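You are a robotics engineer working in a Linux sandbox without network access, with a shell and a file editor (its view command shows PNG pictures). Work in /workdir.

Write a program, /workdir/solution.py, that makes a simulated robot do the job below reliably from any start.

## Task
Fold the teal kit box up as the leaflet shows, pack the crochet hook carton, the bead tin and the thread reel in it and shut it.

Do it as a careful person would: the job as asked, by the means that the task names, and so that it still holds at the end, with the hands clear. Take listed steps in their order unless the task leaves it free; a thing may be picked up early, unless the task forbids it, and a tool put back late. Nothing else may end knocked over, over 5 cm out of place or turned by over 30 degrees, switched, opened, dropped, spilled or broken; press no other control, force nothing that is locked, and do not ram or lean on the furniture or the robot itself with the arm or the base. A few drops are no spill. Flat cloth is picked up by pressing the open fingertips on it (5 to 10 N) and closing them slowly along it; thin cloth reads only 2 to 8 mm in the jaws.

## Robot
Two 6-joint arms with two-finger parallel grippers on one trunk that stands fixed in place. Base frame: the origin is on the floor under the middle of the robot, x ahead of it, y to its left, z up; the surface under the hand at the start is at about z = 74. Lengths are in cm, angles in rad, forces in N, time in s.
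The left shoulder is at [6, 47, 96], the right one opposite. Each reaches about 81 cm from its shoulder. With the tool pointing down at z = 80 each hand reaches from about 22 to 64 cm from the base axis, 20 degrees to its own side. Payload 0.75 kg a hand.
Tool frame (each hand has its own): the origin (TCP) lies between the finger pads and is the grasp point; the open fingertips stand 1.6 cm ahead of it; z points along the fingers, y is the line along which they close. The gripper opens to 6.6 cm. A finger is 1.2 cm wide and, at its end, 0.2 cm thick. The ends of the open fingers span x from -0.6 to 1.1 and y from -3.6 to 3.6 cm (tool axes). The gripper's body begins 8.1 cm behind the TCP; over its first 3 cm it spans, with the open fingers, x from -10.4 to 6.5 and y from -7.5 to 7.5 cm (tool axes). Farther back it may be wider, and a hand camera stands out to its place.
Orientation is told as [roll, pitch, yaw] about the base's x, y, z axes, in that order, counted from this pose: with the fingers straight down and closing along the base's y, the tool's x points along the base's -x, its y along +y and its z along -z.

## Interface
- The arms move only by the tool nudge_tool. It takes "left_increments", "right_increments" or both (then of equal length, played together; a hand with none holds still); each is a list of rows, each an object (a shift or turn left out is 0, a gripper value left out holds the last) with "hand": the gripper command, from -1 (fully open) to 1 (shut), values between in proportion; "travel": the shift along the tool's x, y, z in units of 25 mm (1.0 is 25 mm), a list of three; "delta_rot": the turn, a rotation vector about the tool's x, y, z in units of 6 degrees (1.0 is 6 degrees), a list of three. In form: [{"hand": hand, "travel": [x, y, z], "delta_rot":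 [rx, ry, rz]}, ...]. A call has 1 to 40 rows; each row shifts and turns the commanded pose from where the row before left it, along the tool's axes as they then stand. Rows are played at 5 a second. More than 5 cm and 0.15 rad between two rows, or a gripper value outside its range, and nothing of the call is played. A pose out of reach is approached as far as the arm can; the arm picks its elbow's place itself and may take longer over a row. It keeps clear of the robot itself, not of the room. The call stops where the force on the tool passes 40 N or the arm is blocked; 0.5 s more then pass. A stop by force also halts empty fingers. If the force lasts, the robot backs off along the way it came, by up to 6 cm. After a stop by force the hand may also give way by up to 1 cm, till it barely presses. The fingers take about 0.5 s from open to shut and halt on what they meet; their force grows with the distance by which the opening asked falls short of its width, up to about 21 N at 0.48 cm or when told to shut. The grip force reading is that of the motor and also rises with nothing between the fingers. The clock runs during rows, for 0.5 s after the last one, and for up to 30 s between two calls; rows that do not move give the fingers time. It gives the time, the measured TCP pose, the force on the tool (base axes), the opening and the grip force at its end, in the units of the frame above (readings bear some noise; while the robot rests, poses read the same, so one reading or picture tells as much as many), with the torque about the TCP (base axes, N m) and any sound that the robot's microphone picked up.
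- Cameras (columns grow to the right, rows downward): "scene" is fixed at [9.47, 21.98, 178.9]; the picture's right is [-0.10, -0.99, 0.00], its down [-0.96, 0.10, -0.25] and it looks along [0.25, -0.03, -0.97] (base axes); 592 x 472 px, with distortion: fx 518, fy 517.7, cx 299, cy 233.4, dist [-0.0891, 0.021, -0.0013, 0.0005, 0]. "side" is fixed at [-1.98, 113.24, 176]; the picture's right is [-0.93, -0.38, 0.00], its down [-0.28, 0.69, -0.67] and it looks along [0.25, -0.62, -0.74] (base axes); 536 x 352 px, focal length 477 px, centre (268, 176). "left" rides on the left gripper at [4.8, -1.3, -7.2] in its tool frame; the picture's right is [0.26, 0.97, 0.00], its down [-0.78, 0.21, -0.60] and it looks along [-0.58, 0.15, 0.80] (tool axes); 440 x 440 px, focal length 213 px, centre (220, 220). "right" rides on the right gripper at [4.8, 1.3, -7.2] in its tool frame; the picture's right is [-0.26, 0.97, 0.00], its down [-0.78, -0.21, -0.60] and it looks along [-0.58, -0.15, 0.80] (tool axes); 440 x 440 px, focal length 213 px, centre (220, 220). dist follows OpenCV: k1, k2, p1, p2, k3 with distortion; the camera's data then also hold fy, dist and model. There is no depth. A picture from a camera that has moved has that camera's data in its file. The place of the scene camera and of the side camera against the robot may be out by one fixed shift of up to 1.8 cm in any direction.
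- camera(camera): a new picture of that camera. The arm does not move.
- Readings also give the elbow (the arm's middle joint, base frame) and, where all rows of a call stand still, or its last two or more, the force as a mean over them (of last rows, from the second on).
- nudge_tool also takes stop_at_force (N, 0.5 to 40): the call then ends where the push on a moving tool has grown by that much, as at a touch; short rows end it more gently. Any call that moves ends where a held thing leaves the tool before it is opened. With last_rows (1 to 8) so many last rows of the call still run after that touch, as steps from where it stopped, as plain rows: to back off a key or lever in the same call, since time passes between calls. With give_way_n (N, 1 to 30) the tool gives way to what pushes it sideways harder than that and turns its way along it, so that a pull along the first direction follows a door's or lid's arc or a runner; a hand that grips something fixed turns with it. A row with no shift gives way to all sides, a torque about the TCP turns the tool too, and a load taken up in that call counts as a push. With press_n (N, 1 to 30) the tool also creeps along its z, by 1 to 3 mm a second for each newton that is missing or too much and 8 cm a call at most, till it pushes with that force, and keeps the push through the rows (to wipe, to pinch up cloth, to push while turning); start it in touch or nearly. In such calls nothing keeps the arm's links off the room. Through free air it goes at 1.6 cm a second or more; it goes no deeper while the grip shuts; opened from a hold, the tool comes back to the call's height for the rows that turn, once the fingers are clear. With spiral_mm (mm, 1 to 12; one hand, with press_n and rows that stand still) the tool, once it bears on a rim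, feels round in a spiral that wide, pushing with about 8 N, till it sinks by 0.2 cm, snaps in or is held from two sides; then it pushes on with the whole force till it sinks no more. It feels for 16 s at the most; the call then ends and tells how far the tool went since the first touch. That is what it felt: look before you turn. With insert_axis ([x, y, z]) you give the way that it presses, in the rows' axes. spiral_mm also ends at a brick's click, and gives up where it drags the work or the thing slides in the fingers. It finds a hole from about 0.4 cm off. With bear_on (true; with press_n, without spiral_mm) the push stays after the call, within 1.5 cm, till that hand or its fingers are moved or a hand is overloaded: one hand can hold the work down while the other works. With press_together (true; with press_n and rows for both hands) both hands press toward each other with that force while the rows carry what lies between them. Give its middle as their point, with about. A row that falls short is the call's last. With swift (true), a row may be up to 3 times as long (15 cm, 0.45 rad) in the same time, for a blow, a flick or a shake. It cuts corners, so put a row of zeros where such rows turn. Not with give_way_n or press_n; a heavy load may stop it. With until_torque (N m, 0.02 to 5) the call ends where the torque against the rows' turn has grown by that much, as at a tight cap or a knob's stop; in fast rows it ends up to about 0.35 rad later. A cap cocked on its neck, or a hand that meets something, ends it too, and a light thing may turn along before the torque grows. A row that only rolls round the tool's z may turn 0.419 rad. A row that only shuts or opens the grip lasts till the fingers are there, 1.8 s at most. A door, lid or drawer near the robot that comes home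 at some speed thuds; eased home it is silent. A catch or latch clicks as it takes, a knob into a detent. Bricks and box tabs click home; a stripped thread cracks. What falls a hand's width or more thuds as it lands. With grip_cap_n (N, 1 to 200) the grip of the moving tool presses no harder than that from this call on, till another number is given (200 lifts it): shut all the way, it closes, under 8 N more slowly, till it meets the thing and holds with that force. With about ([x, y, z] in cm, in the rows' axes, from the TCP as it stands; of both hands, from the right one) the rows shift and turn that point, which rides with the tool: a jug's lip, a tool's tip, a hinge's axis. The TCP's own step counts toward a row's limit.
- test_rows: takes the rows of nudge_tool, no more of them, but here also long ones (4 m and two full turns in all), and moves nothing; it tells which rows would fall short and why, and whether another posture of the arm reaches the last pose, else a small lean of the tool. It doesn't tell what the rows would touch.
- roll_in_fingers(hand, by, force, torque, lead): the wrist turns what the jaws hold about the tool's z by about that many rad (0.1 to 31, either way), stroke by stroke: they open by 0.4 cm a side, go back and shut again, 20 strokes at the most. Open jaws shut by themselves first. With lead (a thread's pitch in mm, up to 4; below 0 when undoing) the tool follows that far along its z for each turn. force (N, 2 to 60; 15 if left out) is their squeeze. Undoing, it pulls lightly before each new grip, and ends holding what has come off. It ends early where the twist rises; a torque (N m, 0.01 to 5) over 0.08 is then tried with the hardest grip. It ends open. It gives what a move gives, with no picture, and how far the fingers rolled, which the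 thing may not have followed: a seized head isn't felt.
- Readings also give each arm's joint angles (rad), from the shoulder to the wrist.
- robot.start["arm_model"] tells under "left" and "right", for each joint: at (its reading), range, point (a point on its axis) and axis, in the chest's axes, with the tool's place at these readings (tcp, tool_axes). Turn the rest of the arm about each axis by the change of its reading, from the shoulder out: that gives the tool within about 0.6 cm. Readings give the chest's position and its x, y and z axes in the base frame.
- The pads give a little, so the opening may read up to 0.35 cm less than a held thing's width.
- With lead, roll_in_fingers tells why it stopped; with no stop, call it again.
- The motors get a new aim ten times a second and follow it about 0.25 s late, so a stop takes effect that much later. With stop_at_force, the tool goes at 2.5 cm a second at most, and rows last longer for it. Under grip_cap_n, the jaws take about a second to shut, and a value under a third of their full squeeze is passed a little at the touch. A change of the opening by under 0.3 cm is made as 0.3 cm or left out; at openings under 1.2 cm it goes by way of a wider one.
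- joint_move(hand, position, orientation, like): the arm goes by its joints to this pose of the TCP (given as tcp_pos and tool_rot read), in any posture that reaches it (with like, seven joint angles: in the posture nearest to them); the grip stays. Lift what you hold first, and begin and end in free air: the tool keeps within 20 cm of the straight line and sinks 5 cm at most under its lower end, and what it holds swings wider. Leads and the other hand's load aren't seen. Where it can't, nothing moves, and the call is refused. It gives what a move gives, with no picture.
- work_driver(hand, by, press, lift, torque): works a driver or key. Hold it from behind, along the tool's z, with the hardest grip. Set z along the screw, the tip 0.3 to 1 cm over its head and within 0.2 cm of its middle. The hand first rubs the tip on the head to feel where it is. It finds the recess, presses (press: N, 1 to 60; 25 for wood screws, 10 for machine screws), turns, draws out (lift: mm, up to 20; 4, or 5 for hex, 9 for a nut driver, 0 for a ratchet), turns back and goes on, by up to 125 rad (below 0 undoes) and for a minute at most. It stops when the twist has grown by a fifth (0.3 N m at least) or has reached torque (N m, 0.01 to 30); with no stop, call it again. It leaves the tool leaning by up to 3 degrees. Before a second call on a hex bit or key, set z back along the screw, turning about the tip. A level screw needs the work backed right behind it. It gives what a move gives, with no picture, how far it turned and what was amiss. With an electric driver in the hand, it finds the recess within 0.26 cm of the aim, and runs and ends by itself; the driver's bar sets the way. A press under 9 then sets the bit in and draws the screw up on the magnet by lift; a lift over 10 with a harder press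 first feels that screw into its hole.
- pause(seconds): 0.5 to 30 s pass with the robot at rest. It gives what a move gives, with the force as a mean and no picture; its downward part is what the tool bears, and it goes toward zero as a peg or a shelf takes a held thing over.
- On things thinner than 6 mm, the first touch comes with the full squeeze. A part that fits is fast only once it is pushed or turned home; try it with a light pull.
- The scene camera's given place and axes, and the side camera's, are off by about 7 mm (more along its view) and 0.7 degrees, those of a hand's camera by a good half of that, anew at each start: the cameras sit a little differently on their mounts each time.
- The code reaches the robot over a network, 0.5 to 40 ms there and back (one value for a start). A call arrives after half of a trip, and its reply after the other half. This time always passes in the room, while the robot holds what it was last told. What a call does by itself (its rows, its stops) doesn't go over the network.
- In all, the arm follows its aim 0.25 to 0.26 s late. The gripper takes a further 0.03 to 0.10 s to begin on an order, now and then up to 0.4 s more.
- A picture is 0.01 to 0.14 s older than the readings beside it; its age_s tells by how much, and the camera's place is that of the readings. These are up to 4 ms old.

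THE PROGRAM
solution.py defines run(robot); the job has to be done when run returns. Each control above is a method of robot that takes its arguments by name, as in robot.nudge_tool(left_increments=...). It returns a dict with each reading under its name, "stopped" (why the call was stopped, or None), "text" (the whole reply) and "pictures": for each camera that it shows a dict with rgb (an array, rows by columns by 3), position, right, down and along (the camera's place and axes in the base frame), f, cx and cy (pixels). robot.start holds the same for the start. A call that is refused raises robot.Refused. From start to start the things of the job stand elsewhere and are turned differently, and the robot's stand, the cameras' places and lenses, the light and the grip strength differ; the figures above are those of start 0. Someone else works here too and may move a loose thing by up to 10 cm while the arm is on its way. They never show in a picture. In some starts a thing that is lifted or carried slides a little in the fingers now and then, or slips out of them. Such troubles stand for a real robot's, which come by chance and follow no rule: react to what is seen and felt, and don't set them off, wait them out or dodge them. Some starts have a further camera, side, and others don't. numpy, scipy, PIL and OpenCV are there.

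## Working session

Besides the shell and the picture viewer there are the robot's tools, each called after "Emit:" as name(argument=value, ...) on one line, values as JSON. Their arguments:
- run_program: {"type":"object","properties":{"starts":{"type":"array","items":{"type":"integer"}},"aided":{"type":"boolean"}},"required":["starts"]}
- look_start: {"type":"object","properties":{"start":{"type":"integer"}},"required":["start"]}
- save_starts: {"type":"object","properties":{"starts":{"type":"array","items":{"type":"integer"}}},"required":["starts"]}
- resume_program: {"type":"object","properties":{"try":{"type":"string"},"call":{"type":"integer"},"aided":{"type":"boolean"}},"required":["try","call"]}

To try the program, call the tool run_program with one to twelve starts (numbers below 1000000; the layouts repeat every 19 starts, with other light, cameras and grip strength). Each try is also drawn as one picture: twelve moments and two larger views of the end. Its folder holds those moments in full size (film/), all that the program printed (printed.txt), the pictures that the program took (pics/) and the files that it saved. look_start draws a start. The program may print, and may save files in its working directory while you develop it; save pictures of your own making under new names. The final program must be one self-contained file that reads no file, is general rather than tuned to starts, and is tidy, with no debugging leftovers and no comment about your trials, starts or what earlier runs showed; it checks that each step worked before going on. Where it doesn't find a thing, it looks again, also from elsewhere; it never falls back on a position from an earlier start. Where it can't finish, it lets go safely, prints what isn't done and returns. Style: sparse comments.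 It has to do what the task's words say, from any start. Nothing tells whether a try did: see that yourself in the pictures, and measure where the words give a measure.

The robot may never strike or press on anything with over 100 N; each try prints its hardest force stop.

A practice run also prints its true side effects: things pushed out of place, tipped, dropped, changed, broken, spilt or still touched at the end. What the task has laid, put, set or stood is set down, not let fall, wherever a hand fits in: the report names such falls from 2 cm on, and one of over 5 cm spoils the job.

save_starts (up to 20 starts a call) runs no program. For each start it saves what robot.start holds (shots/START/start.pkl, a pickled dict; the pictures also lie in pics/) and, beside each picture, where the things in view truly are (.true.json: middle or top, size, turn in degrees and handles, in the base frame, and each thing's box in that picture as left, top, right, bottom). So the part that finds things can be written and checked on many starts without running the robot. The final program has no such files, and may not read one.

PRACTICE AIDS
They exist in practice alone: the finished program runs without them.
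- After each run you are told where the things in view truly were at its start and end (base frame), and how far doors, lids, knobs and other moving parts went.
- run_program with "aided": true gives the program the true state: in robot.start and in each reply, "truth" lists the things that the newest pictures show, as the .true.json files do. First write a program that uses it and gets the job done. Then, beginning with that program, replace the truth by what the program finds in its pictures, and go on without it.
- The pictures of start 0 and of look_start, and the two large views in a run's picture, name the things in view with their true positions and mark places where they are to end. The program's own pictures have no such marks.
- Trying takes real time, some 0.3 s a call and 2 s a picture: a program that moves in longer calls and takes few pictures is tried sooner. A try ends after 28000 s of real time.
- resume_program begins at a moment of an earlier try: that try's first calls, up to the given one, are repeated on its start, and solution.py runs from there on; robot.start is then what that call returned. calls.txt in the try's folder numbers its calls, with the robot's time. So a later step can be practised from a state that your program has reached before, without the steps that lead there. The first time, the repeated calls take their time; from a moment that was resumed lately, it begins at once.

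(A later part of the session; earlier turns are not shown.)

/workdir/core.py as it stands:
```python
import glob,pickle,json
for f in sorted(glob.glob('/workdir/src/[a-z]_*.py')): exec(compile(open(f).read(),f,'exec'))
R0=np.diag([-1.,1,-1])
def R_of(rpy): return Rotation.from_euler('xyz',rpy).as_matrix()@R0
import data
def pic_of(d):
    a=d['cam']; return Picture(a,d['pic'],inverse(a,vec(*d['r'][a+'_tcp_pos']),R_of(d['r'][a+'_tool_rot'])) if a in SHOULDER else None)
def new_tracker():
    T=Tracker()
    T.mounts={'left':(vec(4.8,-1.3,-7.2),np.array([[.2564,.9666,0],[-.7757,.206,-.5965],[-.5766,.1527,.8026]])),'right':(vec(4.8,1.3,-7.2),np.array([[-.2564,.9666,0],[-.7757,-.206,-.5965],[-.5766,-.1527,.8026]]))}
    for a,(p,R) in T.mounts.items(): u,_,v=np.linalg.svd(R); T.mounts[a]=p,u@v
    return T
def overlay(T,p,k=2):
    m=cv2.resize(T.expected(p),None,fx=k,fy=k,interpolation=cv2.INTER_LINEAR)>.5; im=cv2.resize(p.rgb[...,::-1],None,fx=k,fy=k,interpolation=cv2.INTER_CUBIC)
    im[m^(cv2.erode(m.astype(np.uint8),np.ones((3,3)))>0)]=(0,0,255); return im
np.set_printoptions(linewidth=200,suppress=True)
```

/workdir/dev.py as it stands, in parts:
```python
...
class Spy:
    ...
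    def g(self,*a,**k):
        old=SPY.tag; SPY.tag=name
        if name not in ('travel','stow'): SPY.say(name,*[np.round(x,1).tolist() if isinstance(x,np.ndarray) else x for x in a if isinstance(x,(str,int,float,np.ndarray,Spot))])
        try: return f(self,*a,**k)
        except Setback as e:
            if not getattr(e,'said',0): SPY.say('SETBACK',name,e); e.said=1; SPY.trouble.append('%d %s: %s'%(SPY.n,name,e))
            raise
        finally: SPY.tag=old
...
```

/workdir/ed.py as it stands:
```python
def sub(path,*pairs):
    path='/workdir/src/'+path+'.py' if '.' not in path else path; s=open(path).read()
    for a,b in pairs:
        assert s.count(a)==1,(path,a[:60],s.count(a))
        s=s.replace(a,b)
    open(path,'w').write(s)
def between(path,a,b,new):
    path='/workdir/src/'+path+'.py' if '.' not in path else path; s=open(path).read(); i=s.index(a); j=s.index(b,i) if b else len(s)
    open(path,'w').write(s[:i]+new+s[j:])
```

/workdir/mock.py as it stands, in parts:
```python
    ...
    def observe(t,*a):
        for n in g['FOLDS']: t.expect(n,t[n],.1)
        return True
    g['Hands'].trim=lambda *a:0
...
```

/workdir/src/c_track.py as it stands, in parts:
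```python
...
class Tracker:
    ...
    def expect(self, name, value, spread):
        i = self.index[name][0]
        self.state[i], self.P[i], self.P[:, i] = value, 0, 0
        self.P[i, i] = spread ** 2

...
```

```bash
cd /workdir && cat dev.py mk.py rl.py
```

```text
# ================================================================ dev layer
import pickle, traceback, glob, time
DEV = dict(resume=None, first=0, last=99, verbose=0)
#OPTS
NAMES={'left side':'near side','right side':'far side','left front ear':'near front ear','right front ear':'far front ear','left back ear':'near back ear','right back ear':'far back ear','front wall':'front','wall top':'top','inner wall':'inner','back wall':'back','lid':'lid','lid flap':'flap','left lid wing':'near wing','right lid wing':'far wing','crochet hook carton':'carton','bead tin':'tin','thread reel':'reel','box':'box'}
def short(k): return {'flap':'fl','front':'fw','back':'bw','inner':'iw'}.get(k) or ''.join(w[0] for w in k.split())
class Spy:
    def __init__(s,robot): s.r=robot; s.start=robot.start; s.Refused=robot.Refused; s.n=0; s.log=[]; s.T={}; s.text=[]; s.job=None; s.tag=''; s.misses=[]; s.looks=[]; s.bias=np.zeros(3); s.take(robot.start)
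    def take(s,r):
        for t in r.get('truth') or []:
            k=t['name'].replace('teal kit box ','').replace('teal kit ','')
            if k in NAMES: s.T[NAMES[k]]=dict(t,n=s.n)
        e=dict(r,n=s.n,tag=s.tag); e.pop('pictures',None); s.log.append(e)
    def say(s,*a): s.text.append('%3d '%s.n+' '.join(map(str,a)))
    def angles(s,fresh=False):
        if 'box' not in s.T: return ''
        b=s.T['box']; return ' '.join('%s=%.0f'%(short(k),s.T[k]['now']) for k in FOLDS if k in s.T and abs(s.T[k]['now'])>.5 and (not fresh or s.T[k]['n']==s.n))+' box %s %s t%s'%(b['centre'],b['yaw'],b['tilt'])
    def nudge_tool(s,**k):
        s.n+=1
        try: r=s.r.nudge_tool(**k)
        except s.Refused as e: s.say('REFUSED',e); raise
        s.take(r); H=s.job.hands; keep=H.reading; H.reading=r; out=''
        for a in SHOULDER:
            if a+'_increments' in k:
                tip=about(UP,-s.job.box['yaw'])@(H.tip(a)-s.job.box.point(0,0)); out+=' %s%d (%.2f %.2f %.2f) g%.2f/%.0f F%s'%(a[0].upper(),len(k[a+'_increments']),*tip,r[a+'_finger_gap'],r[a+'_gripper_force'],np.round(r[a+'_contact_force']).astype(int).tolist())
        H.reading=keep
        extra=[l[:110] for l in r['text'].split('\n') if not l.startswith(('left_','right_','chest','time_s','left joints','right joints','stops so far'))]
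        s.say('  .',s.tag,out,s.angles(1),*(['>>']+extra if extra else [])); return r
    def camera(s,camera):
        s.n+=1; r=s.r.camera(camera=camera); s.take(r)
        s.log[-1].update(camera=camera,data={k:v for k,v in r['pictures'][camera].items() if k!='rgb'},state=s.job.box.state.copy(),balls=[b for a in SHOULDER if a!=camera for b in arm_balls(s.job.hands.pose(a),vec(*s.job.hands.reading[a+'_elbow']),a)],open=camera in SHOULDER and s.job.hands.gap(camera)>6.1,joints=s.job.hands.joints(camera) if camera in SHOULDER else None); return r
    def pause(s,seconds): s.n+=1; r=s.r.pause(seconds=seconds); s.take(r); return r
def traced(cls,name):
    f=getattr(cls,name)
    def g(self,*a,**k):
        old=SPY.tag; SPY.tag=name
        if name not in ('travel','stow'): SPY.say(name,*[np.round(x,1).tolist() if isinstance(x,np.ndarray) else x for x in a if isinstance(x,(str,int,float,np.ndarray,Spot))])
        try: return f(self,*a,**k)
        except Setback as e:
            if not getattr(e,'said',0): SPY.say('SETBACK',name,e); e.said=1; SPY.trouble.append('%d %s: %s'%(SPY.n,name,e))
            raise
        finally: SPY.tag=old
    setattr(cls,name,g)
for c,names in ((Hands,'travel'),(Bench,'slide_box carry find_things drag_blank'),(Folder,'lever_up overbend twist_ear roll_front_over press_home sweep_ear bear_on_front hold_down bring_lid_over tuck_flap')):
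    for n in names.split():
        if hasattr(c,n): traced(c,n)
_observe=Tracker.observe; _misfit=Fit.misfit; _trim=Hands.trim
def misfit(self): SPY.quality=q=_misfit(self); return q
def trim(self,hand):
    p,a=self.pose(hand),self.aim[hand]; e=p.p-a.p; r=np.degrees(np.linalg.norm(turn_of(p.R@a.R.T))); SPY.misses.append((SPY.n,hand,*e,r))
    if np.linalg.norm(e)>.6 or r>1.5: SPY.say('  MISS',hand,e.round(2),'%.1f'%r)
    _trim(self,hand)
def observe(self,*pictures):
    loose=[k for k in FOLDS if self.spread(k)>1.8]; SPY.quality=(9,9,9); before=self.state.copy(),self.P.copy(); ok=_observe(self,*pictures); T=SPY.T; e=''; fix=[]
    SPY.looks.append(dict(n=SPY.n,before=before,ok=ok,pictures=[p.number for p in pictures]))
    if 'box' in T:
        true=vec(*T['box']['centre'][:2],T['box']['yaw']); d=self.state[:3]-true
        if self.P[-1,-1]>0: SPY.bias=d*(1,1,0)
        d=d-SPY.bias; e='d(%.2f %.2f %.1f) '%tuple(d)
        if self.P[-1,-1]==0 and DEV.get('net'):
            if np.hypot(*d[:2])>.7 or abs(d[2])>2.5: fix.append('pose')
            fix+=[k for k in FOLDS if k in T and T[k]['n']>SPY.n-4 and self.spread(k)<4.5 and abs(T[k]['now']-self[k])>(16 if 'ear' in k or k in('top','inner') else 9)]
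    SPY.say('  SEE' if ok else '  BLIND',''.join(p.camera[0] for p in pictures),'q%.2f %.2f %.0f'%tuple(SPY.quality),'(%.1f %.1f %.0f)'%(self['x'],self['y'],self['yaw']),e+' '.join('%s %.0f~%.0f%s'%(short(k),self[k],self.spread(k),'[%.0f]'%T[k]['now'] if k in T else '') for k in loose),'NET '+' '.join(map(short,fix)) if fix and ok else '')
    if fix and ok:
        SPY.trouble.append('%d net %s'%(SPY.n,','.join(map(short,fix))))
        for k,v in zip(('x','y','yaw'),true+SPY.bias): self.expect(k,v,.2)
        for k in fix:
            if k!='pose': self.expect(k,T[k]['now'],1)
    return ok
_picture=Hands.picture
def picture(self,camera): p=_picture(self,camera); p.number=SPY.n; return p
Tracker.observe,Fit.misfit,Hands.trim,Hands.picture=observe,misfit,trim,picture
_note=Bench.note_things
def note(self,picture,names=KINDS,*a):
    shown=_note(self,picture,names,*a); SPY.say('  THINGS',picture.camera[0],*['%s %s h%.0f %s'%(n,self.things[n].xy.round(1),self.things[n].heading,(self.things[n].xy-SPY.T[n]['centre'][:2]).round(1) if n in SPY.T else '') if n in shown else n+' UNSEEN' for n in names]); return shown
Bench.note_things=note
_attempt=Job.attempt
def attempt(self,step):
    k=[s for _,s in self.STEPS].index(step); H=self.hands; H.robot=None
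    SPY.marks[k]=SPY.n,pickle.dumps((self.box.state,self.box.P,self.box.mounts,{n:tuple(s) for n,s in self.things.items()},{a:tuple(w) for a,w in H.command.items()},{a:tuple(w) for a,w in H.aim.items()},H.load,H.lag,H.clear,{k:v for k,v in H.reading.items() if k!='pictures'},SPY.T,SPY.bias)); H.robot=SPY
    if k>DEV['last']: raise KeyboardInterrupt
    SPY.say('==',k,self.STEPS[k][0]); n=SPY.n
    try: return _attempt(self,step)
    finally: SPY.say('-- calls',SPY.n-n,SPY.angles()); SPY.summary.append('%d@%d'%(k,n))
Job.attempt=attempt
def run(robot):
    global SPY
    SPY=Spy(robot); SPY.marks={}; SPY.summary=[]; SPY.trouble=[]; job=SPY.job=Job.__new__(Job); t0=time.time()
    if DEV['resume']:
        H=job.hands=Hands.__new__(Hands); B=job.box=Tracker(); H.robot,H.tracker,H.pressing,H.heard=SPY,B,{},''
        SPY.n,blob=pickle.load(open(glob.glob('/workdir/runs/%s/marks.pkl'%DEV['resume'])[0],'rb'))[DEV['first']]
        B.state,B.P,B.mounts,things,cmd,aim,H.load,H.lag,H.clear,H.reading,SPY.T,SPY.bias=pickle.loads(blob)
        job.things={n:Spot(*s) for n,s in things.items()}; H.command={a:Way(*w) for a,w in cmd.items()}; H.aim={a:Way(*w) for a,w in aim.items()}
    else: job.__init__(SPY)
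    try: job.work(DEV['first'])
    except KeyboardInterrupt: pass
    except Exception: print(traceback.format_exc()[-900:])
    finally:
        open('trace.txt','w').write('\n'.join(SPY.text)+'\n'); pickle.dump(SPY.log,open('log.pkl','wb')); pickle.dump(SPY.marks,open('marks.pkl','wb')); pickle.dump((SPY.looks,SPY.misses),open('looks.pkl','wb'))
        print(' '.join(SPY.summary),'calls',SPY.n,'%.0fs'%(time.time()-t0)); print('; '.join(SPY.trouble)[:500]); print(SPY.angles())
#!/usr/bin/env python3
"""./mk.py final | ./mk.py [last=K] [resume=RUN first=K] [extra=file.py]"""
import sys,glob,pickle
src=''.join(open(f).read().rstrip('\n')+'\n\n\n' for f in sorted(glob.glob('/workdir/src/[a-z]_*.py'))).rstrip('\n')+'\n'
if sys.argv[1:]!=['final']:
    o=dict(a.split('=') for a in sys.argv[1:]); extra=open(o.pop('extra')).read() if 'extra' in o else ''
    o={k:int(v) if v.isdigit() and k!='resume' else v for k,v in o.items()}
    src+=open('/workdir/dev.py').read().replace('#OPTS','DEV.update(%r)'%o)+extra
    if 'resume' in o: print('resume at call',pickle.load(open(glob.glob('/workdir/runs/%s/marks.pkl'%o['resume'])[0],'rb'))[o['first']][0])
compile(src,'solution.py','exec'); open('/workdir/solution.py','w').write(src); print(src.count('\n'),'lines')
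from core import *
class Run:
    def __init__(s,run):
        s.dir=sorted(glob.glob('/workdir/runs/%s*'%run))[-1]; s.L=pickle.load(open(s.dir+'/log.pkl','rb')); s.marks=pickle.load(open(s.dir+'/marks.pkl','rb'))
        m=pickle.loads(s.marks[max(s.marks)][1]); s.mounts,s.clear=m[2],m[8]; s.shots={r['n']:r for r in s.L if 'camera' in r}
        s.files=dict(zip(s.shots,[f for f in sorted(glob.glob(s.dir+'/pics/*.png')) if '/000_' not in f][-len(s.shots):]))
    def picture(s,n):
        r=s.shots[n]; return Picture(r['camera'],dict(r['data'],rgb=cv2.imread(s.files[n])[...,::-1].copy()),r['joints'],s.clear.get(r['camera'],1))
    def tracker(s,n):
        T=Tracker(); T.mounts=s.mounts; T.state,T.P=s.shots[n]['state'].copy(),s.shots[n]['P'].copy(); return T
    def truth(s,n):
        T={}
        for r in s.L:
            if r['n']<=n:
                for t in r.get('truth') or []: T[t['name'].replace('teal kit box ','').replace('teal kit ','')]=dict(t,n=r['n'])
        return data.state_of(T)
if __name__=='__main__':
    import sys
    from montage import montage
    R=Run(sys.argv[1]); ims=[]; N=[int(a) for a in sys.argv[3:]]
    for n in N:
        p,T=R.picture(n),R.tracker(n)
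        if p.camera in SHOULDER: ok=T.observe(p); print(n,ok,np.round(T.quality,2))
        im=overlay(T,p,1.5 if 0 else 1); ims.append(im[::-1,::-1].copy() if p.camera in SHOULDER else im)
    montage(ims,'v/m.png',int(sys.argv[2]),1.0 if len(N)>3 else 1.3,list(map(str,N)))
```

```bash
cd /workdir && python3 - <<'E'
from ed import sub
sub('/workdir/mock.py',("        for n in g['FOLDS']: t.expect(n,t[n],.1)\n","        for n in g['FOLDS']: t.expect(n,86 if 'ear' in n and t[n]==65 else t[n],.1)\n"))
E
./mk.py net=1 && (time python3 mock.py 2 5 16 0 8 3) 2>&1 | cut -c1-400 | head -60; rm -f log.pkl marks.pkl trace.txt looks.pkl
```

```text
1729 lines
== start 2
0@0 1@36 2@55 3@97 4@139 5@150 6@162 7@184 8@207 9@223 10@292 11@326 12@343 13@377 calls 401 5s


== start 5
0@0 1@37 2@56 3@98 4@132 5@143 6@155 7@177 8@200 9@216 10@285 11@319 12@336 13@370 calls 394 5s


== start 16
0@0 1@36 2@75 3@117 4@159 5@170 6@182 7@204 8@227 9@243 10@312 11@346 12@363 13@397 calls 421 6s


== start 0
0@0 1@34 2@73 3@108 4@151 5@162 6@174 7@196 8@219 9@235 10@304 11@338 12@355 13@389 calls 413 6s


== start 8
0@0 1@34 2@62 3@97 4@139 5@150 6@162 7@184 8@207 9@223 10@292 11@326 12@343 13@377 calls 401 5s


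== start 3
0@0 1@36 2@64 3@99 4@142 5@153 6@165 7@187 8@210 9@226 10@295 11@329 12@346 13@381 calls 405 6s



real	0m32.801s
user	0m32.675s
sys	0m0.635s
```

Emit:
run_program(starts=[8,4,1,12,2,16], aided=true)

```text
start 8: the program ran to its end; ended at 848 s after 486 calls; force stops 3, the hardest at 40 N; side effects: none; picture: runs/051_start8/film.png
truly, at the start (base frame, cm): teal kit box middle [44.6, 20.3, 74.1], turned 4.0 degrees; crochet hook carton middle [44.6, -14.8, 74.8], turned -8.0 degrees; teal kit box inside top [44.6, 20.4, 74.2], turned 4.0 degrees; bead tin middle [28.6, -8.7, 74.9], turned -98.0 degrees; thread reel middle [32.6, -1.0, 74.9], turned -67.0 degrees; teal kit box left side middle [33.3, 19.5, 74.1], turned to -0.0 degrees (shut 90.0, open 0.0); teal kit box left front ear middle [34.2, 8.3, 74.1], turned to -0.0 degrees (shut 90.0, open 0.0); teal kit box front wall middle [45.5, 9.2, 74.1], turned to -0.0 degrees (shut 90.0, open 0.0); teal kit box left back ear middle [32.5, 30.5, 74.1], turned to 0.0 degrees (shut 90.0, open 0.0); teal kit box wall top middle [45.7, 6.3, 74.1], turned to -0.0 degrees (shut 90.0, open 0.0); teal kit box inner wall middle [45.9, 3.4, 74.1], turned to -0.0 degrees (shut 90.0, open 0.0); teal kit box back wall middle [43.7, 31.5, 74.1], turned to -0.0 degrees (shut 90.0, open 0.0); teal kit box right side middle [55.9, 21.2, 74.1], turned to -0.0 degrees (shut 90.0, open 0.0); teal kit box right front ear middle [56.7, 10.1, 74.1], turned to -0.0 degrees (shut 90.0, open 0.0); teal kit box left lid wing middle [32.5, 41.8, 74.1], turned to 0.0 degrees (shut 90.0, open 0.0); teal kit box right back ear middle [55.0, 32.3, 74.1], turned to 0.0 degrees (shut 90.0, open 0.0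)
truly, at the end (base frame, cm): teal kit box middle [38.8, -0.1, 74.1], turned 0.0 degrees; crochet hook carton middle [50.8, -15.6, 74.8], turned 90.0 degrees; teal kit box inside top [38.8, 0.1, 74.2], turned 0.0 degrees; bead tin middle [50.2, -29.1, 74.9], turned -137.0 degrees; thread reel middle [32.4, -24.5, 74.9], turned -98.0 degrees; teal kit box lid flap middle [38.6, 32.3, 74.1], turned to 0.2 degrees (shut 90.0, open 0.0); teal kit box left lid wing middle [28.2, 22.2, 74.1], turned to 0.5 degrees (shut 90.0, open 0.0); teal kit box lid middle [38.6, 21.9, 74.1], turned to 0.1 degrees (shut 90.0, open 0.0); small bead cup middle [44.0, -68.5, 75.3], turned -90.0 degrees; teal kit box inner wall middle [38.9, -16.8, 75.3], turned to 25.2 degrees (shut 90.0, open 0.0); teal kit box right lid wing middle [49.0, 22.4, 74.1], turned to 0.9 degrees (shut 90.0, open 0.0); teal kit box left back ear middle [28.2, 10.5, 76.6], turned to -34.3 degrees (shut 90.0, open 0.0); teal kit box wall top middle [38.9, -14.2, 74.1], turned to 1.4 degrees (shut 90.0, open 0.0); teal kit box back wall middle [38.7, 11.1, 74.1], turned to -0.2 degrees (shut 90.0, open 0.0); cone seat middle [40.0, -78.0, 75.1], turned -90.0 degrees; teal kit box left front ear middle [32.9, -8.5, 77.0], turned to 86.6 degrees (shut 90.0, open 0.0)
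truly, parts that move: teal kit box left side turns from 90 (shut) to 0 (open) degrees: -0 at the start, -0 to 161.3 on the way, 84.4 at the end; teal kit box left front ear turns from 90 (shut) to 0 (open) degrees: -0 at the start, -71.5 to 159.8 on the way, 86.6 at the end; teal kit box front wall turns from 90 (shut) to 0 (open) degrees: -0 at the start, -0.5 to 0.6 on the way, 0.2 at the end; teal kit box left back ear turns from 90 (shut) to 0 (open) degrees: 0 at the start, -71.8 to 0.5 on the way, -34.3 at the end; teal kit box wall top turns from 90 (shut) to 0 (open) degrees: -0 at the start, -0.1 to 12 on the way, 1.4 at the end; teal kit box inner wall turns from 90 (shut) to 0 (open) degrees: -0 at the start, -0.6 to 56.9 on the way, 25.2 at the end; teal kit box back wall turns from 90 (shut) to 0 (open) degrees: -0 at the start, -5.4 to 0.3 on the way, -0.2 at the end; teal kit box right side turns from 90 (shut) to 0 (open) degrees: -0 at the start, -0 to 154.3 on the way, 86.3 at the end
Stopped, as the far front ear does not stay in. Not done: fold the front ears, lock the front wall, fold the back ears, fold the wings, fold the flap, raise the back wall, pack the things, shut the lid.
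0@0 1@37 2@67 3@118 4@205 5@300 6@321 calls 486 1602s
54 carry: the tin did not stay in the grip; 191 net fs
t=1 iw=25 ns=84 nfe=87 nbe=-34 fs=86 fw=1 ffe=52 fbe=-9 box [38.8, -0.1, 74.1] 0.0 t0

start 4: the program ran to its end; ended at 764 s after 433 calls; force stops 2, the hardest at 40 N; side effects: none; picture: runs/051_start4/film.png
truly, at the start (base frame, cm): teal kit box middle [43.5, 23.8, 74.1], turned -20.0 degrees; crochet hook carton middle [39.6, -14.7, 74.8], turned 4.0 degrees; teal kit box inside top [43.6, 23.9, 74.2], turned -20.0 degrees; bead tin middle [33.0, -0.7, 74.9], turned -108.0 degrees; thread reel middle [46.8, -2.3, 74.9], turned -85.0 degrees; teal kit box back wall middle [47.3, 34.3, 74.1], turned to -0.0 degrees (shut 90.0, open 0.0); teal kit box left back ear middle [36.7, 38.1, 74.1], turned to 0.0 degrees (shut 90.0, open 0.0); teal kit box lid middle [51.0, 44.5, 74.1], turned to 0.0 degrees (shut 90.0, open 0.0); teal kit box right back ear middle [57.9, 30.4, 74.1], turned to 0.0 degrees (shut 90.0, open 0.0); teal kit box left side middle [32.9, 27.7, 74.1], turned to -0.0 degrees (shut 90.0, open 0.0); teal kit box left lid wing middle [41.4, 48.4, 74.1], turned to 0.0 degrees (shut 90.0, open 0.0); teal kit box right side middle [54.2, 20.0, 74.1], turned to -0.0 degrees (shut 90.0, open 0.0); teal kit box right lid wing middle [60.9, 41.3, 74.1], turned to 0.0 degrees (shut 90.0, open 0.0); teal kit box front wall middle [39.7, 13.3, 74.1], turned to -0.0 degrees (shut 90.0, open 0.0); teal kit box lid flap middle [54.5, 54.2, 74.1], turned to 0.0 degrees (shut 90.0, open 0.0); teal kit box left front ear middle [29.1, 17.2, 74.1], turned to -0.0 degrees (shut 90.0, open 0.0)
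truly, at the end (base frame, cm): teal kit box middle [39.1, 0.9, 74.1], turned 0.0 degrees; crochet hook carton middle [51.0, -16.0, 74.8], turned 90.0 degrees; teal kit box inside top [39.1, 1.0, 74.2], turned 0.0 degrees; bead tin middle [33.1, -23.7, 74.9], turned -133.0 degrees; thread reel middle [51.3, -2.9, 74.9], turned -85.0 degrees; teal kit box lid flap middle [39.0, 33.3, 74.1], turned to 0.2 degrees (shut 90.0, open 0.0); teal kit box left lid wing middle [28.6, 23.2, 74.1], turned to 0.5 degrees (shut 90.0, open 0.0); teal kit box lid middle [39.0, 22.9, 74.1], turned to 0.1 degrees (shut 90.0, open 0.0); small bead cup middle [49.0, -63.5, 75.3], turned -90.0 degrees; teal kit box inner wall middle [39.1, -15.7, 75.5], turned to 29.9 degrees (shut 90.0, open 0.0); teal kit box right lid wing middle [49.4, 23.3, 74.1], turned to 0.6 degrees (shut 90.0, open 0.0); teal kit box left back ear middle [28.7, 11.5, 76.6], turned to -32.1 degrees (shut 90.0, open 0.0); teal kit box wall top middle [39.1, -13.2, 74.1], turned to 0.3 degrees (shut 90.0, open 0.0); cone seat middle [45.0, -73.0, 75.1], turned -90.0 degrees; teal kit box back wall middle [39.0, 12.1, 74.1], turned to -0.1 degrees (shut 90.0, open 0.0); lime thread cone middle [54.0, -72.0, 79.9], turned -90.0 degrees
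truly, parts that move: teal kit box back wall turns from 90 (shut) to 0 (open) degrees: -0 at the start, -5.9 to 0.3 on the way, -0.1 at the end; teal kit box left back ear turns from 90 (shut) to 0 (open) degrees: 0 at the start, -66.9 to 0.1 on the way, -32.1 at the end; teal kit box lid turns from 90 (shut) to 0 (open) degrees: 0 at the start, -0.2 to 4.6 on the way, 0.1 at the end; teal kit box right back ear turns from 90 (shut) to 0 (open) degrees: 0 at the start, -19.7 to 0.3 on the way, -4.7 at the end; teal kit box left side turns from 90 (shut) to 0 (open) degrees: -0 at the start, -0 to 159.9 on the way, 85.4 at the end; teal kit box left lid wing turns from 90 (shut) to 0 (open) degrees: 0 at the start, 0 to 0.5 on the way, 0.5 at the end; teal kit box right side turns from 90 (shut) to 0 (open) degrees: -0 at the start, -0 to 146.7 on the way, 83.7 at the end; teal kit box right lid wing turns from 90 (shut) to 0 (open) degrees: 0 at the start, 0 to 0.7 on the way, 0.6 at the end
Stopped, as the far front ear does not stay in. Not done: fold the front ears, lock the front wall, fold the back ears, fold the wings, fold the flap, raise the back wall, pack the things, shut the lid.
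0@0 1@37 2@65 3@115 4@207 5@263 6@275 calls 433 1515s

iw=30 ns=85 nfe=87 nbe=-32 fs=84 fw=1 ffe=52 fbe=-5 box [39.1, 0.9, 74.1] 0.0 t0

start 1: the program ran to its end; ended at 761 s after 433 calls; force stops 3, the hardest at 40 N; side effects: none; picture: runs/051_start1/film.png
truly, at the start (base frame, cm): teal kit box middle [35.8, 16.9, 74.1], turned 11.0 degrees; crochet hook carton middle [33.2, -21.2, 74.8], turned -4.0 degrees; teal kit box inside top [35.8, 17.0, 74.2], turned 11.0 degrees; bead tin middle [35.0, -11.1, 74.9], turned -81.0 degrees; thread reel middle [45.2, -8.0, 74.9], turned -93.0 degrees; teal kit box left side middle [24.7, 14.8, 74.1], turned to -0.0 degrees (shut 90.0, open 0.0); teal kit box front wall middle [37.9, 5.9, 74.1], turned to -0.0 degrees (shut 90.0, open 0.0); teal kit box inner wall middle [39.0, 0.2, 74.1], turned to -0.0 degrees (shut 90.0, open 0.0); teal kit box left front ear middle [26.8, 3.8, 74.1], turned to -0.0 degrees (shut 90.0, open 0.0); teal kit box wall top middle [38.4, 3.0, 74.1], turned to -0.0 degrees (shut 90.0, open 0.0); teal kit box back wall middle [33.7, 27.9, 74.1], turned to -0.0 degrees (shut 90.0, open 0.0); teal kit box left back ear middle [22.7, 25.7, 74.1], turned to 0.0 degrees (shut 90.0, open 0.0); teal kit box right side middle [46.9, 19.0, 74.1], turned to -0.0 degrees (shut 90.0, open 0.0); teal kit box right front ear middle [49.0, 8.0, 74.1], turned to -0.0 degrees (shut 90.0, open 0.0); teal kit box right back ear middle [44.8, 29.9, 74.1], turned to 0.0 degrees (shut 90.0, open 0.0); teal kit box lid middle [31.7, 38.5, 74.1], turned to 0.0 degrees (shut 90.0, open 0.0)
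truly, at the end (base frame, cm): teal kit box middle [39.2, 0.5, 74.1], turned 2.0 degrees; crochet hook carton middle [50.9, -22.6, 74.8], turned 91.0 degrees; teal kit box inside top [39.2, 0.7, 74.2], turned 2.0 degrees; bead tin middle [34.9, -24.3, 74.9], turned -96.0 degrees; thread reel middle [55.2, -10.2, 74.9], turned -89.0 degrees; teal kit box lid flap middle [38.3, 32.9, 74.1], turned to 0.2 degrees (shut 90.0, open 0.0); teal kit box left lid wing middle [28.2, 22.6, 74.1], turned to 0.6 degrees (shut 90.0, open 0.0); teal kit box lid middle [38.6, 22.5, 74.1], turned to 0.8 degrees (shut 90.0, open 0.0); small bead cup middle [44.0, -68.5, 75.3], turned -90.0 degrees; teal kit box right lid wing middle [49.0, 23.2, 74.1], turned to 0.4 degrees (shut 90.0, open 0.0); teal kit box inner wall middle [39.6, -16.2, 75.3], turned to 25.1 degrees (shut 90.0, open 0.0); teal kit box left back ear middle [29.2, 11.3, 76.8], turned to -16.9 degrees (shut 90.0, open 0.0); teal kit box wall top middle [39.5, -13.6, 74.1], turned to -0.1 degrees (shut 90.0, open 0.0); cone seat middle [40.0, -78.0, 75.1], turned -90.0 degrees; lime thread cone middle [49.0, -77.0, 79.9], turned -90.0 degrees; teal kit box back wall middle [38.9, 11.7, 74.1], turned to -1.0 degrees (shut 90.0, open 0.0)
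truly, parts that move: teal kit box left side turns from 90 (shut) to 0 (open) degrees: -0 at the start, -0 to 155.7 on the way, 84.8 at the end; teal kit box front wall turns from 90 (shut) to 0 (open) degrees: -0 at the start, -0.2 to 0.9 on the way, 0.4 at the end; teal kit box inner wall turns from 90 (shut) to 0 (open) degrees: -0 at the start, -0.3 to 57.6 on the way, 25.1 at the end; teal kit box left front ear turns from 90 (shut) to 0 (open) degrees: -0 at the start, -43.5 to 159.2 on the way, 86.1 at the end; teal kit box wall top turns from 90 (shut) to 0 (open) degrees: -0 at the start, -0.1 to 10 on the way, -0.1 at the end; teal kit box back wall turns from 90 (shut) to 0 (open) degrees: -0 at the start, -12.9 to 0.2 on the way, -1 at the end; teal kit box left back ear turns from 90 (shut) to 0 (open) degrees: 0 at the start, -43.6 to 0.2 on the way, -16.9 at the end; teal kit box right side turns from 90 (shut) to 0 (open) degrees: -0 at the start, -0 to 158.9 on the way, 86.1 at the end
Stopped, as the far front ear does not stay in. Not done: fold the front ears, lock the front wall, fold the back ears, fold the wings, fold the flap, raise the back wall, pack the things, shut the lid.
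0@0 1@37 2@65 3@139 4@205 5@258 6@279 calls 433 1405s
120 net p,fs; 131 net p,fs,ffe,fbe; 139 net p,fbe; 166 net fs
iw=25 bw=-1 l=1 ns=85 nw=1 nfe=86 nbe=-17 fs=86 ffe=50 fbe=-29 box [39.2, 0.5, 74.1] 2.0 t0

start 12: the program ran to its end; ended at 826 s after 491 calls; force stops 5, the hardest at 40 N; side effects: none; picture: runs/051_start12/film.png
truly, at the start (base frame, cm): teal kit box middle [40.7, 21.8, 74.1], turned -29.0 degrees; crochet hook carton middle [37.8, -15.2, 74.8], turned 5.0 degrees; teal kit box inside top [40.8, 21.9, 74.2], turned -29.0 degrees; bead tin middle [33.2, -7.0, 74.9], turned -76.0 degrees; thread reel middle [40.3, -6.9, 74.9], turned -70.0 degrees; teal kit box left side middle [30.9, 27.3, 74.1], turned to -0.0 degrees (shut 90.0, open 0.0); teal kit box front wall middle [35.2, 12.0, 74.1], turned to -0.0 degrees (shut 90.0, open 0.0); teal kit box left front ear middle [25.4, 17.6, 74.1], turned to -0.0 degrees (shut 90.0, open 0.0); teal kit box wall top middle [33.8, 9.5, 74.1], turned to -0.0 degrees (shut 90.0, open 0.0); teal kit box back wall middle [46.2, 31.5, 74.1], turned to -0.0 degrees (shut 90.0, open 0.0); teal kit box left back ear middle [36.4, 37.0, 74.1], turned to 0.0 degrees (shut 90.0, open 0.0); teal kit box inner wall middle [32.4, 7.0, 74.1], turned to -0.0 degrees (shut 90.0, open 0.0); teal kit box right side middle [50.6, 16.2, 74.1], turned to -0.0 degrees (shut 90.0, open 0.0); teal kit box right front ear middle [45.1, 6.5, 74.1], turned to -0.0 degrees (shut 90.0, open 0.0); teal kit box right back ear middle [56.0, 25.9, 74.1], turned to 0.0 degrees (shut 90.0, open 0.0); teal kit box lid middle [51.5, 40.9, 74.1], turned to 0.0 degrees (shut 90.0, open 0.0)
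truly, at the end (base frame, cm): teal kit box middle [39.2, 0.7, 74.1], turned 0.0 degrees; crochet hook carton middle [53.2, -16.8, 74.8], turned 90.0 degrees; teal kit box inside top [39.2, 0.8, 74.2], turned 0.0 degrees; bead tin middle [33.0, -24.0, 74.9], turned -96.0 degrees; thread reel middle [50.2, -28.8, 74.9], turned -97.0 degrees; teal kit box lid flap middle [39.1, 33.1, 74.1], turned to 0.5 degrees (shut 90.0, open 0.0); teal kit box left lid wing middle [28.8, 23.0, 74.1], turned to 0.6 degrees (shut 90.0, open 0.0); teal kit box lid middle [39.2, 22.7, 74.1], turned to 0.1 degrees (shut 90.0, open 0.0); teal kit box inner wall middle [39.2, -14.6, 76.6], turned to 66.6 degrees (shut 90.0, open 0.0); teal kit box right lid wing middle [49.5, 23.1, 74.1], turned to 0.6 degrees (shut 90.0, open 0.0); small bead cup middle [49.0, -68.5, 75.3], turned -90.0 degrees; teal kit box left back ear middle [28.9, 11.4, 76.7], turned to -30.6 degrees (shut 90.0, open 0.0); teal kit box wall top middle [39.2, -13.4, 74.1], turned to 0.9 degrees (shut 90.0, open 0.0); teal kit box back wall middle [39.2, 11.9, 74.1], turned to -0.1 degrees (shut 90.0, open 0.0); teal kit box left front ear middle [33.3, -7.7, 77.0], turned to 86.2 degrees (shut 90.0, open 0.0); teal kit box front wall middle [39.2, -10.5, 74.1], turned to 0.2 degrees (shut 90.0, open 0.0)
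truly, parts that move: teal kit box left side turns from 90 (shut) to 0 (open) degrees: -0 at the start, -0 to 159.1 on the way, 85.6 at the end; teal kit box front wall turns from 90 (shut) to 0 (open) degrees: -0 at the start, -0.2 to 1 on the way, 0.2 at the end; teal kit box left front ear turns from 90 (shut) to 0 (open) degrees: -0 at the start, -64.2 to 159.1 on the way, 86.2 at the end; teal kit box wall top turns from 90 (shut) to 0 (open) degrees: -0 at the start, -0.3 to 12.4 on the way, 0.9 at the end; teal kit box back wall turns from 90 (shut) to 0 (open) degrees: -0 at the start, -3 to 0.3 on the way, -0.1 at the end; teal kit box left back ear turns from 90 (shut) to 0 (open) degrees: 0 at the start, -64.2 to 0.1 on the way, -30.6 at the end; teal kit box inner wall turns from 90 (shut) to 0 (open) degrees: -0 at the start, -0.4 to 128.6 on the way, 66.6 at the end; teal kit box right side turns from 90 (shut) to 0 (open) degrees: -0 at the start, -0 to 158.2 on the way, 85.9 at the end
Stopped, as the far front ear does not stay in. Not done: fold the front ears, lock the front wall, fold the back ears, fold the wings, fold the flap, raise the back wall, pack the things, shut the lid.
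0@0 1@35 2@63 3@131 4@220 5@294 6@324 calls 491 1673s

t=1 iw=67 ns=86 nw=1 nfe=86 nbe=-31 fs=86 fw=1 ffe=52 fbe=-26 box [39.2, 0.7, 74.1] 0.0 t0

start 2: the program ran to its end; ended at 709 s after 423 calls; force stops 1, the hardest at 40 N; side effects: none; picture: runs/051_start2/film.png
truly, at the start (base frame, cm): teal kit box middle [46.5, 6.9, 74.1], turned -5.0 degrees; crochet hook carton middle [48.7, -27.4, 74.8], turned 29.0 degrees; teal kit box inside top [46.5, 7.0, 74.2], turned -5.0 degrees; bead tin middle [43.2, -17.1, 74.9], turned -57.0 degrees; thread reel middle [59.7, -13.8, 74.9], turned -64.0 degrees; teal kit box left side middle [35.2, 7.9, 74.1], turned to -0.0 degrees (shut 90.0, open 0.0); teal kit box left front ear middle [34.3, -3.2, 74.1], turned to -0.0 degrees (shut 90.0, open 0.0); teal kit box left back ear middle [36.2, 18.9, 74.1], turned to 0.0 degrees (shut 90.0, open 0.0); teal kit box front wall middle [45.6, -4.2, 74.1], turned to -0.0 degrees (shut 90.0, open 0.0); teal kit box inner wall middle [45.1, -10.0, 74.1], turned to -0.0 degrees (shut 90.0, open 0.0); teal kit box back wall middle [47.5, 18.0, 74.1], turned to -0.0 degrees (shut 90.0, open 0.0); teal kit box wall top middle [45.3, -7.2, 74.1], turned to -0.0 degrees (shut 90.0, open 0.0); teal kit box right side middle [57.8, 5.9, 74.1], turned to -0.0 degrees (shut 90.0, open 0.0); teal kit box left lid wing middle [38.1, 30.0, 74.1], turned to 0.0 degrees (shut 90.0, open 0.0); teal kit box right front ear middle [56.8, -5.2, 74.1], turned to -0.0 degrees (shut 90.0, open 0.0); teal kit box lid middle [48.4, 28.8, 74.1], turned to 0.0 degrees (shut 90.0, open 0.0)
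truly, at the end (base frame, cm): teal kit box middle [40.7, 0.8, 74.1], turned 1.0 degrees; crochet hook carton middle [52.2, -23.8, 74.8], turned 90.0 degrees; teal kit box inside top [40.7, 0.9, 74.2], turned 1.0 degrees; bead tin middle [37.0, -24.3, 74.9], turned -57.0 degrees; thread reel middle [59.7, -13.8, 74.9], turned -64.0 degrees; teal kit box lid flap middle [40.3, 33.1, 74.1], turned to 0.7 degrees (shut 90.0, open 0.0); teal kit box left lid wing middle [30.1, 23.0, 74.1], turned to 0.8 degrees (shut 90.0, open 0.0); teal kit box lid middle [40.5, 22.8, 74.1], turned to 0.7 degrees (shut 90.0, open 0.0); teal kit box right lid wing middle [50.8, 23.3, 74.1], turned to 0.5 degrees (shut 90.0, open 0.0); teal kit box inner wall middle [41.0, -16.0, 75.3], turned to 22.9 degrees (shut 90.0, open 0.0); teal kit box left back ear middle [30.9, 11.6, 76.8], turned to -17.2 degrees (shut 90.0, open 0.0); teal kit box wall top middle [40.9, -13.3, 74.1], turned to 2.2 degrees (shut 90.0, open 0.0); teal kit box back wall middle [40.6, 12.0, 74.1], turned to -0.9 degrees (shut 90.0, open 0.0); teal kit box left front ear middle [34.9, -7.7, 77.0], turned to 87.0 degrees (shut 90.0, open 0.0); teal kit box front wall middle [40.9, -10.4, 74.1], turned to 0.3 degrees (shut 90.0, open 0.0); teal kit box right back ear middle [50.4, 11.8, 76.8], turned to -20.5 degrees (shut 90.0, open 0.0)
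truly, parts that move: teal kit box left side turns from 90 (shut) to 0 (open) degrees: -0 at the start, -0 to 153.7 on the way, 85.3 at the end; teal kit box left front ear turns from 90 (shut) to 0 (open) degrees: -0 at the start, -41.7 to 161.3 on the way, 87 at the end; teal kit box left back ear turns from 90 (shut) to 0 (open) degrees: 0 at the start, -41.6 to 0.3 on the way, -17.2 at the end; teal kit box front wall turns from 90 (shut) to 0 (open) degrees: -0 at the start, -0.3 to 0.9 on the way, 0.3 at the end; teal kit box inner wall turns from 90 (shut) to 0 (open) degrees: -0 at the start, -0.6 to 53 on the way, 22.9 at the end; teal kit box back wall turns from 90 (shut) to 0 (open) degrees: -0 at the start, -15.6 to 0.3 on the way, -0.9 at the end; teal kit box wall top turns from 90 (shut) to 0 (open) degrees: -0 at the start, -0.1 to 15.1 on the way, 2.2 at the end; teal kit box right side turns from 90 (shut) to 0 (open) degrees: -0 at the start, -0 to 155.5 on the way, 85.9 at the end
Stopped, as the far front ear does not stay in. Not done: fold the front ears, lock the front wall, fold the back ears, fold the wings, fold the flap, raise the back wall, pack the things, shut the lid.
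0@0 1@34 2@53 3@106 4@176 5@254 6@266 calls 423 1437s

t=2 iw=23 bw=-1 l=1 fl=1 ns=85 nw=1 nfe=87 nbe=-17 fs=86 ffe=52 fbe=-20 box [40.7, 0.8, 74.1] 1.0 t0

start 16: the program ran to its end; ended at 1039 s after 598 calls; force stops 3, the hardest at 40 N; side effects: none; picture: runs/051_start16/film.png
truly, at the start (base frame, cm): teal kit box middle [47.1, 24.0, 74.1], turned -21.0 degrees; crochet hook carton middle [38.8, -11.5, 74.8], turned -11.0 degrees; teal kit box inside top [47.2, 24.1, 74.2], turned -21.0 degrees; bead tin middle [30.9, -1.8, 74.9], turned -125.0 degrees; thread reel middle [54.5, -2.9, 74.9], turned -121.0 degrees; teal kit box left side middle [36.6, 28.1, 74.1], turned to -0.0 degrees (shut 90.0, open 0.0); teal kit box left front ear middle [32.6, 17.7, 74.1], turned to -0.0 degrees (shut 90.0, open 0.0); teal kit box front wall middle [43.1, 13.6, 74.1], turned to -0.0 degrees (shut 90.0, open 0.0); teal kit box left back ear middle [40.6, 38.4, 74.1], turned to 0.0 degrees (shut 90.0, open 0.0); teal kit box wall top middle [42.1, 10.9, 74.1], turned to -0.0 degrees (shut 90.0, open 0.0); teal kit box back wall middle [51.2, 34.4, 74.1], turned to -0.0 degrees (shut 90.0, open 0.0); teal kit box inner wall middle [41.0, 8.2, 74.1], turned to -0.0 degrees (shut 90.0, open 0.0); teal kit box right side middle [57.7, 20.0, 74.1], turned to -0.0 degrees (shut 90.0, open 0.0); teal kit box right front ear middle [53.6, 9.6, 74.1], turned to -0.0 degrees (shut 90.0, open 0.0); teal kit box right back ear middle [61.7, 30.3, 74.1], turned to 0.0 degrees (shut 90.0, open 0.0); teal kit box left lid wing middle [45.5, 48.6, 74.1], turned to 0.0 degrees (shut 90.0, open 0.0)
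truly, at the end (base frame, cm): teal kit box middle [40.4, -1.3, 74.1], turned 7.0 degrees; crochet hook carton middle [39.8, 2.7, 75.0], turned 8.0 degrees; teal kit box inside top [40.3, -1.2, 74.2], turned 7.0 degrees; bead tin middle [36.6, -3.8, 75.1], turned -164.0 degrees; thread reel middle [44.5, -3.0, 75.1], turned 153.0 degrees; small bead cup middle [49.0, -63.5, 75.3], turned -90.0 degrees; teal kit box left front ear middle [35.7, -10.1, 76.8], turned to 89.6 degrees (shut 90.0, open 0.0); cone seat middle [45.0, -73.0, 75.1], turned -90.0 degrees; teal kit box wall top middle [41.4, -9.5, 79.5], turned to 94.9 degrees (shut 90.0, open 0.0); lime thread cone middle [54.0, -72.0, 79.9], turned -90.0 degrees; teal kit box front wall middle [41.4, -9.7, 76.8], turned to 89.5 degrees (shut 90.0, open 0.0); teal kit box inner wall middle [41.3, -9.2, 76.8], turned to 84.4 degrees (shut 90.0, open 0.0); teal kit box lid flap middle [41.3, -8.8, 76.6], turned to 85.6 degrees (shut 90.0, open 0.0); teal kit box right front ear middle [46.9, -8.8, 76.7], turned to 89.6 degrees (shut 90.0, open 0.0); teal kit box left back ear middle [33.7, 6.2, 76.8], turned to 89.5 degrees (shut 90.0, open 0.0); teal kit box back wall middle [39.3, 7.2, 76.8], turned to 87.9 degrees (shut 90.0, open 0.0)
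truly, parts that move: teal kit box left side turns from 90 (shut) to 0 (open) degrees: -0 at the start, -0 to 160.3 on the way, 89.8 at the end; teal kit box left front ear turns from 90 (shut) to 0 (open) degrees: -0 at the start, -67.9 to 159.5 on the way, 89.6 at the end; teal kit box front wall turns from 90 (shut) to 0 (open) degrees: -0 at the start, -0.2 to 90.6 on the way, 89.5 at the end; teal kit box left back ear turns from 90 (shut) to 0 (open) degrees: 0 at the start, -67.9 to 90 on the way, 89.5 at the end; teal kit box wall top turns from 90 (shut) to 0 (open) degrees: -0 at the start, -0.1 to 96.3 on the way, 94.9 at the end; teal kit box back wall turns from 90 (shut) to 0 (open) degrees: -0 at the start, -7 to 90.5 on the way, 87.9 at the end; teal kit box inner wall turns from 90 (shut) to 0 (open) degrees: -0 at the start, -0.2 to 140.2 on the way, 84.4 at the end; teal kit box right side turns from 90 (shut) to 0 (open) degrees: -0 at the start, -0 to 155.7 on the way, 90.7 at the end
0@0 1@36 2@55 3@116 4@185 5@246 6@275 7@305 8@328 9@344 10@467 11@492 12@509 13@565 calls 598 2018s
413 net fw; 480 net fl; 517 carry: the tin did not stay in the grip; 597 net fs
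fw=90 t=95 iw=84 bw=88 l=94 fl=86 ns=90 nw=89 nfe=90 nbe=90 fs=91 fw=88 ffe=90 fbe=90 box [40.4, -1.3, 74.1] 7.0 t0
```

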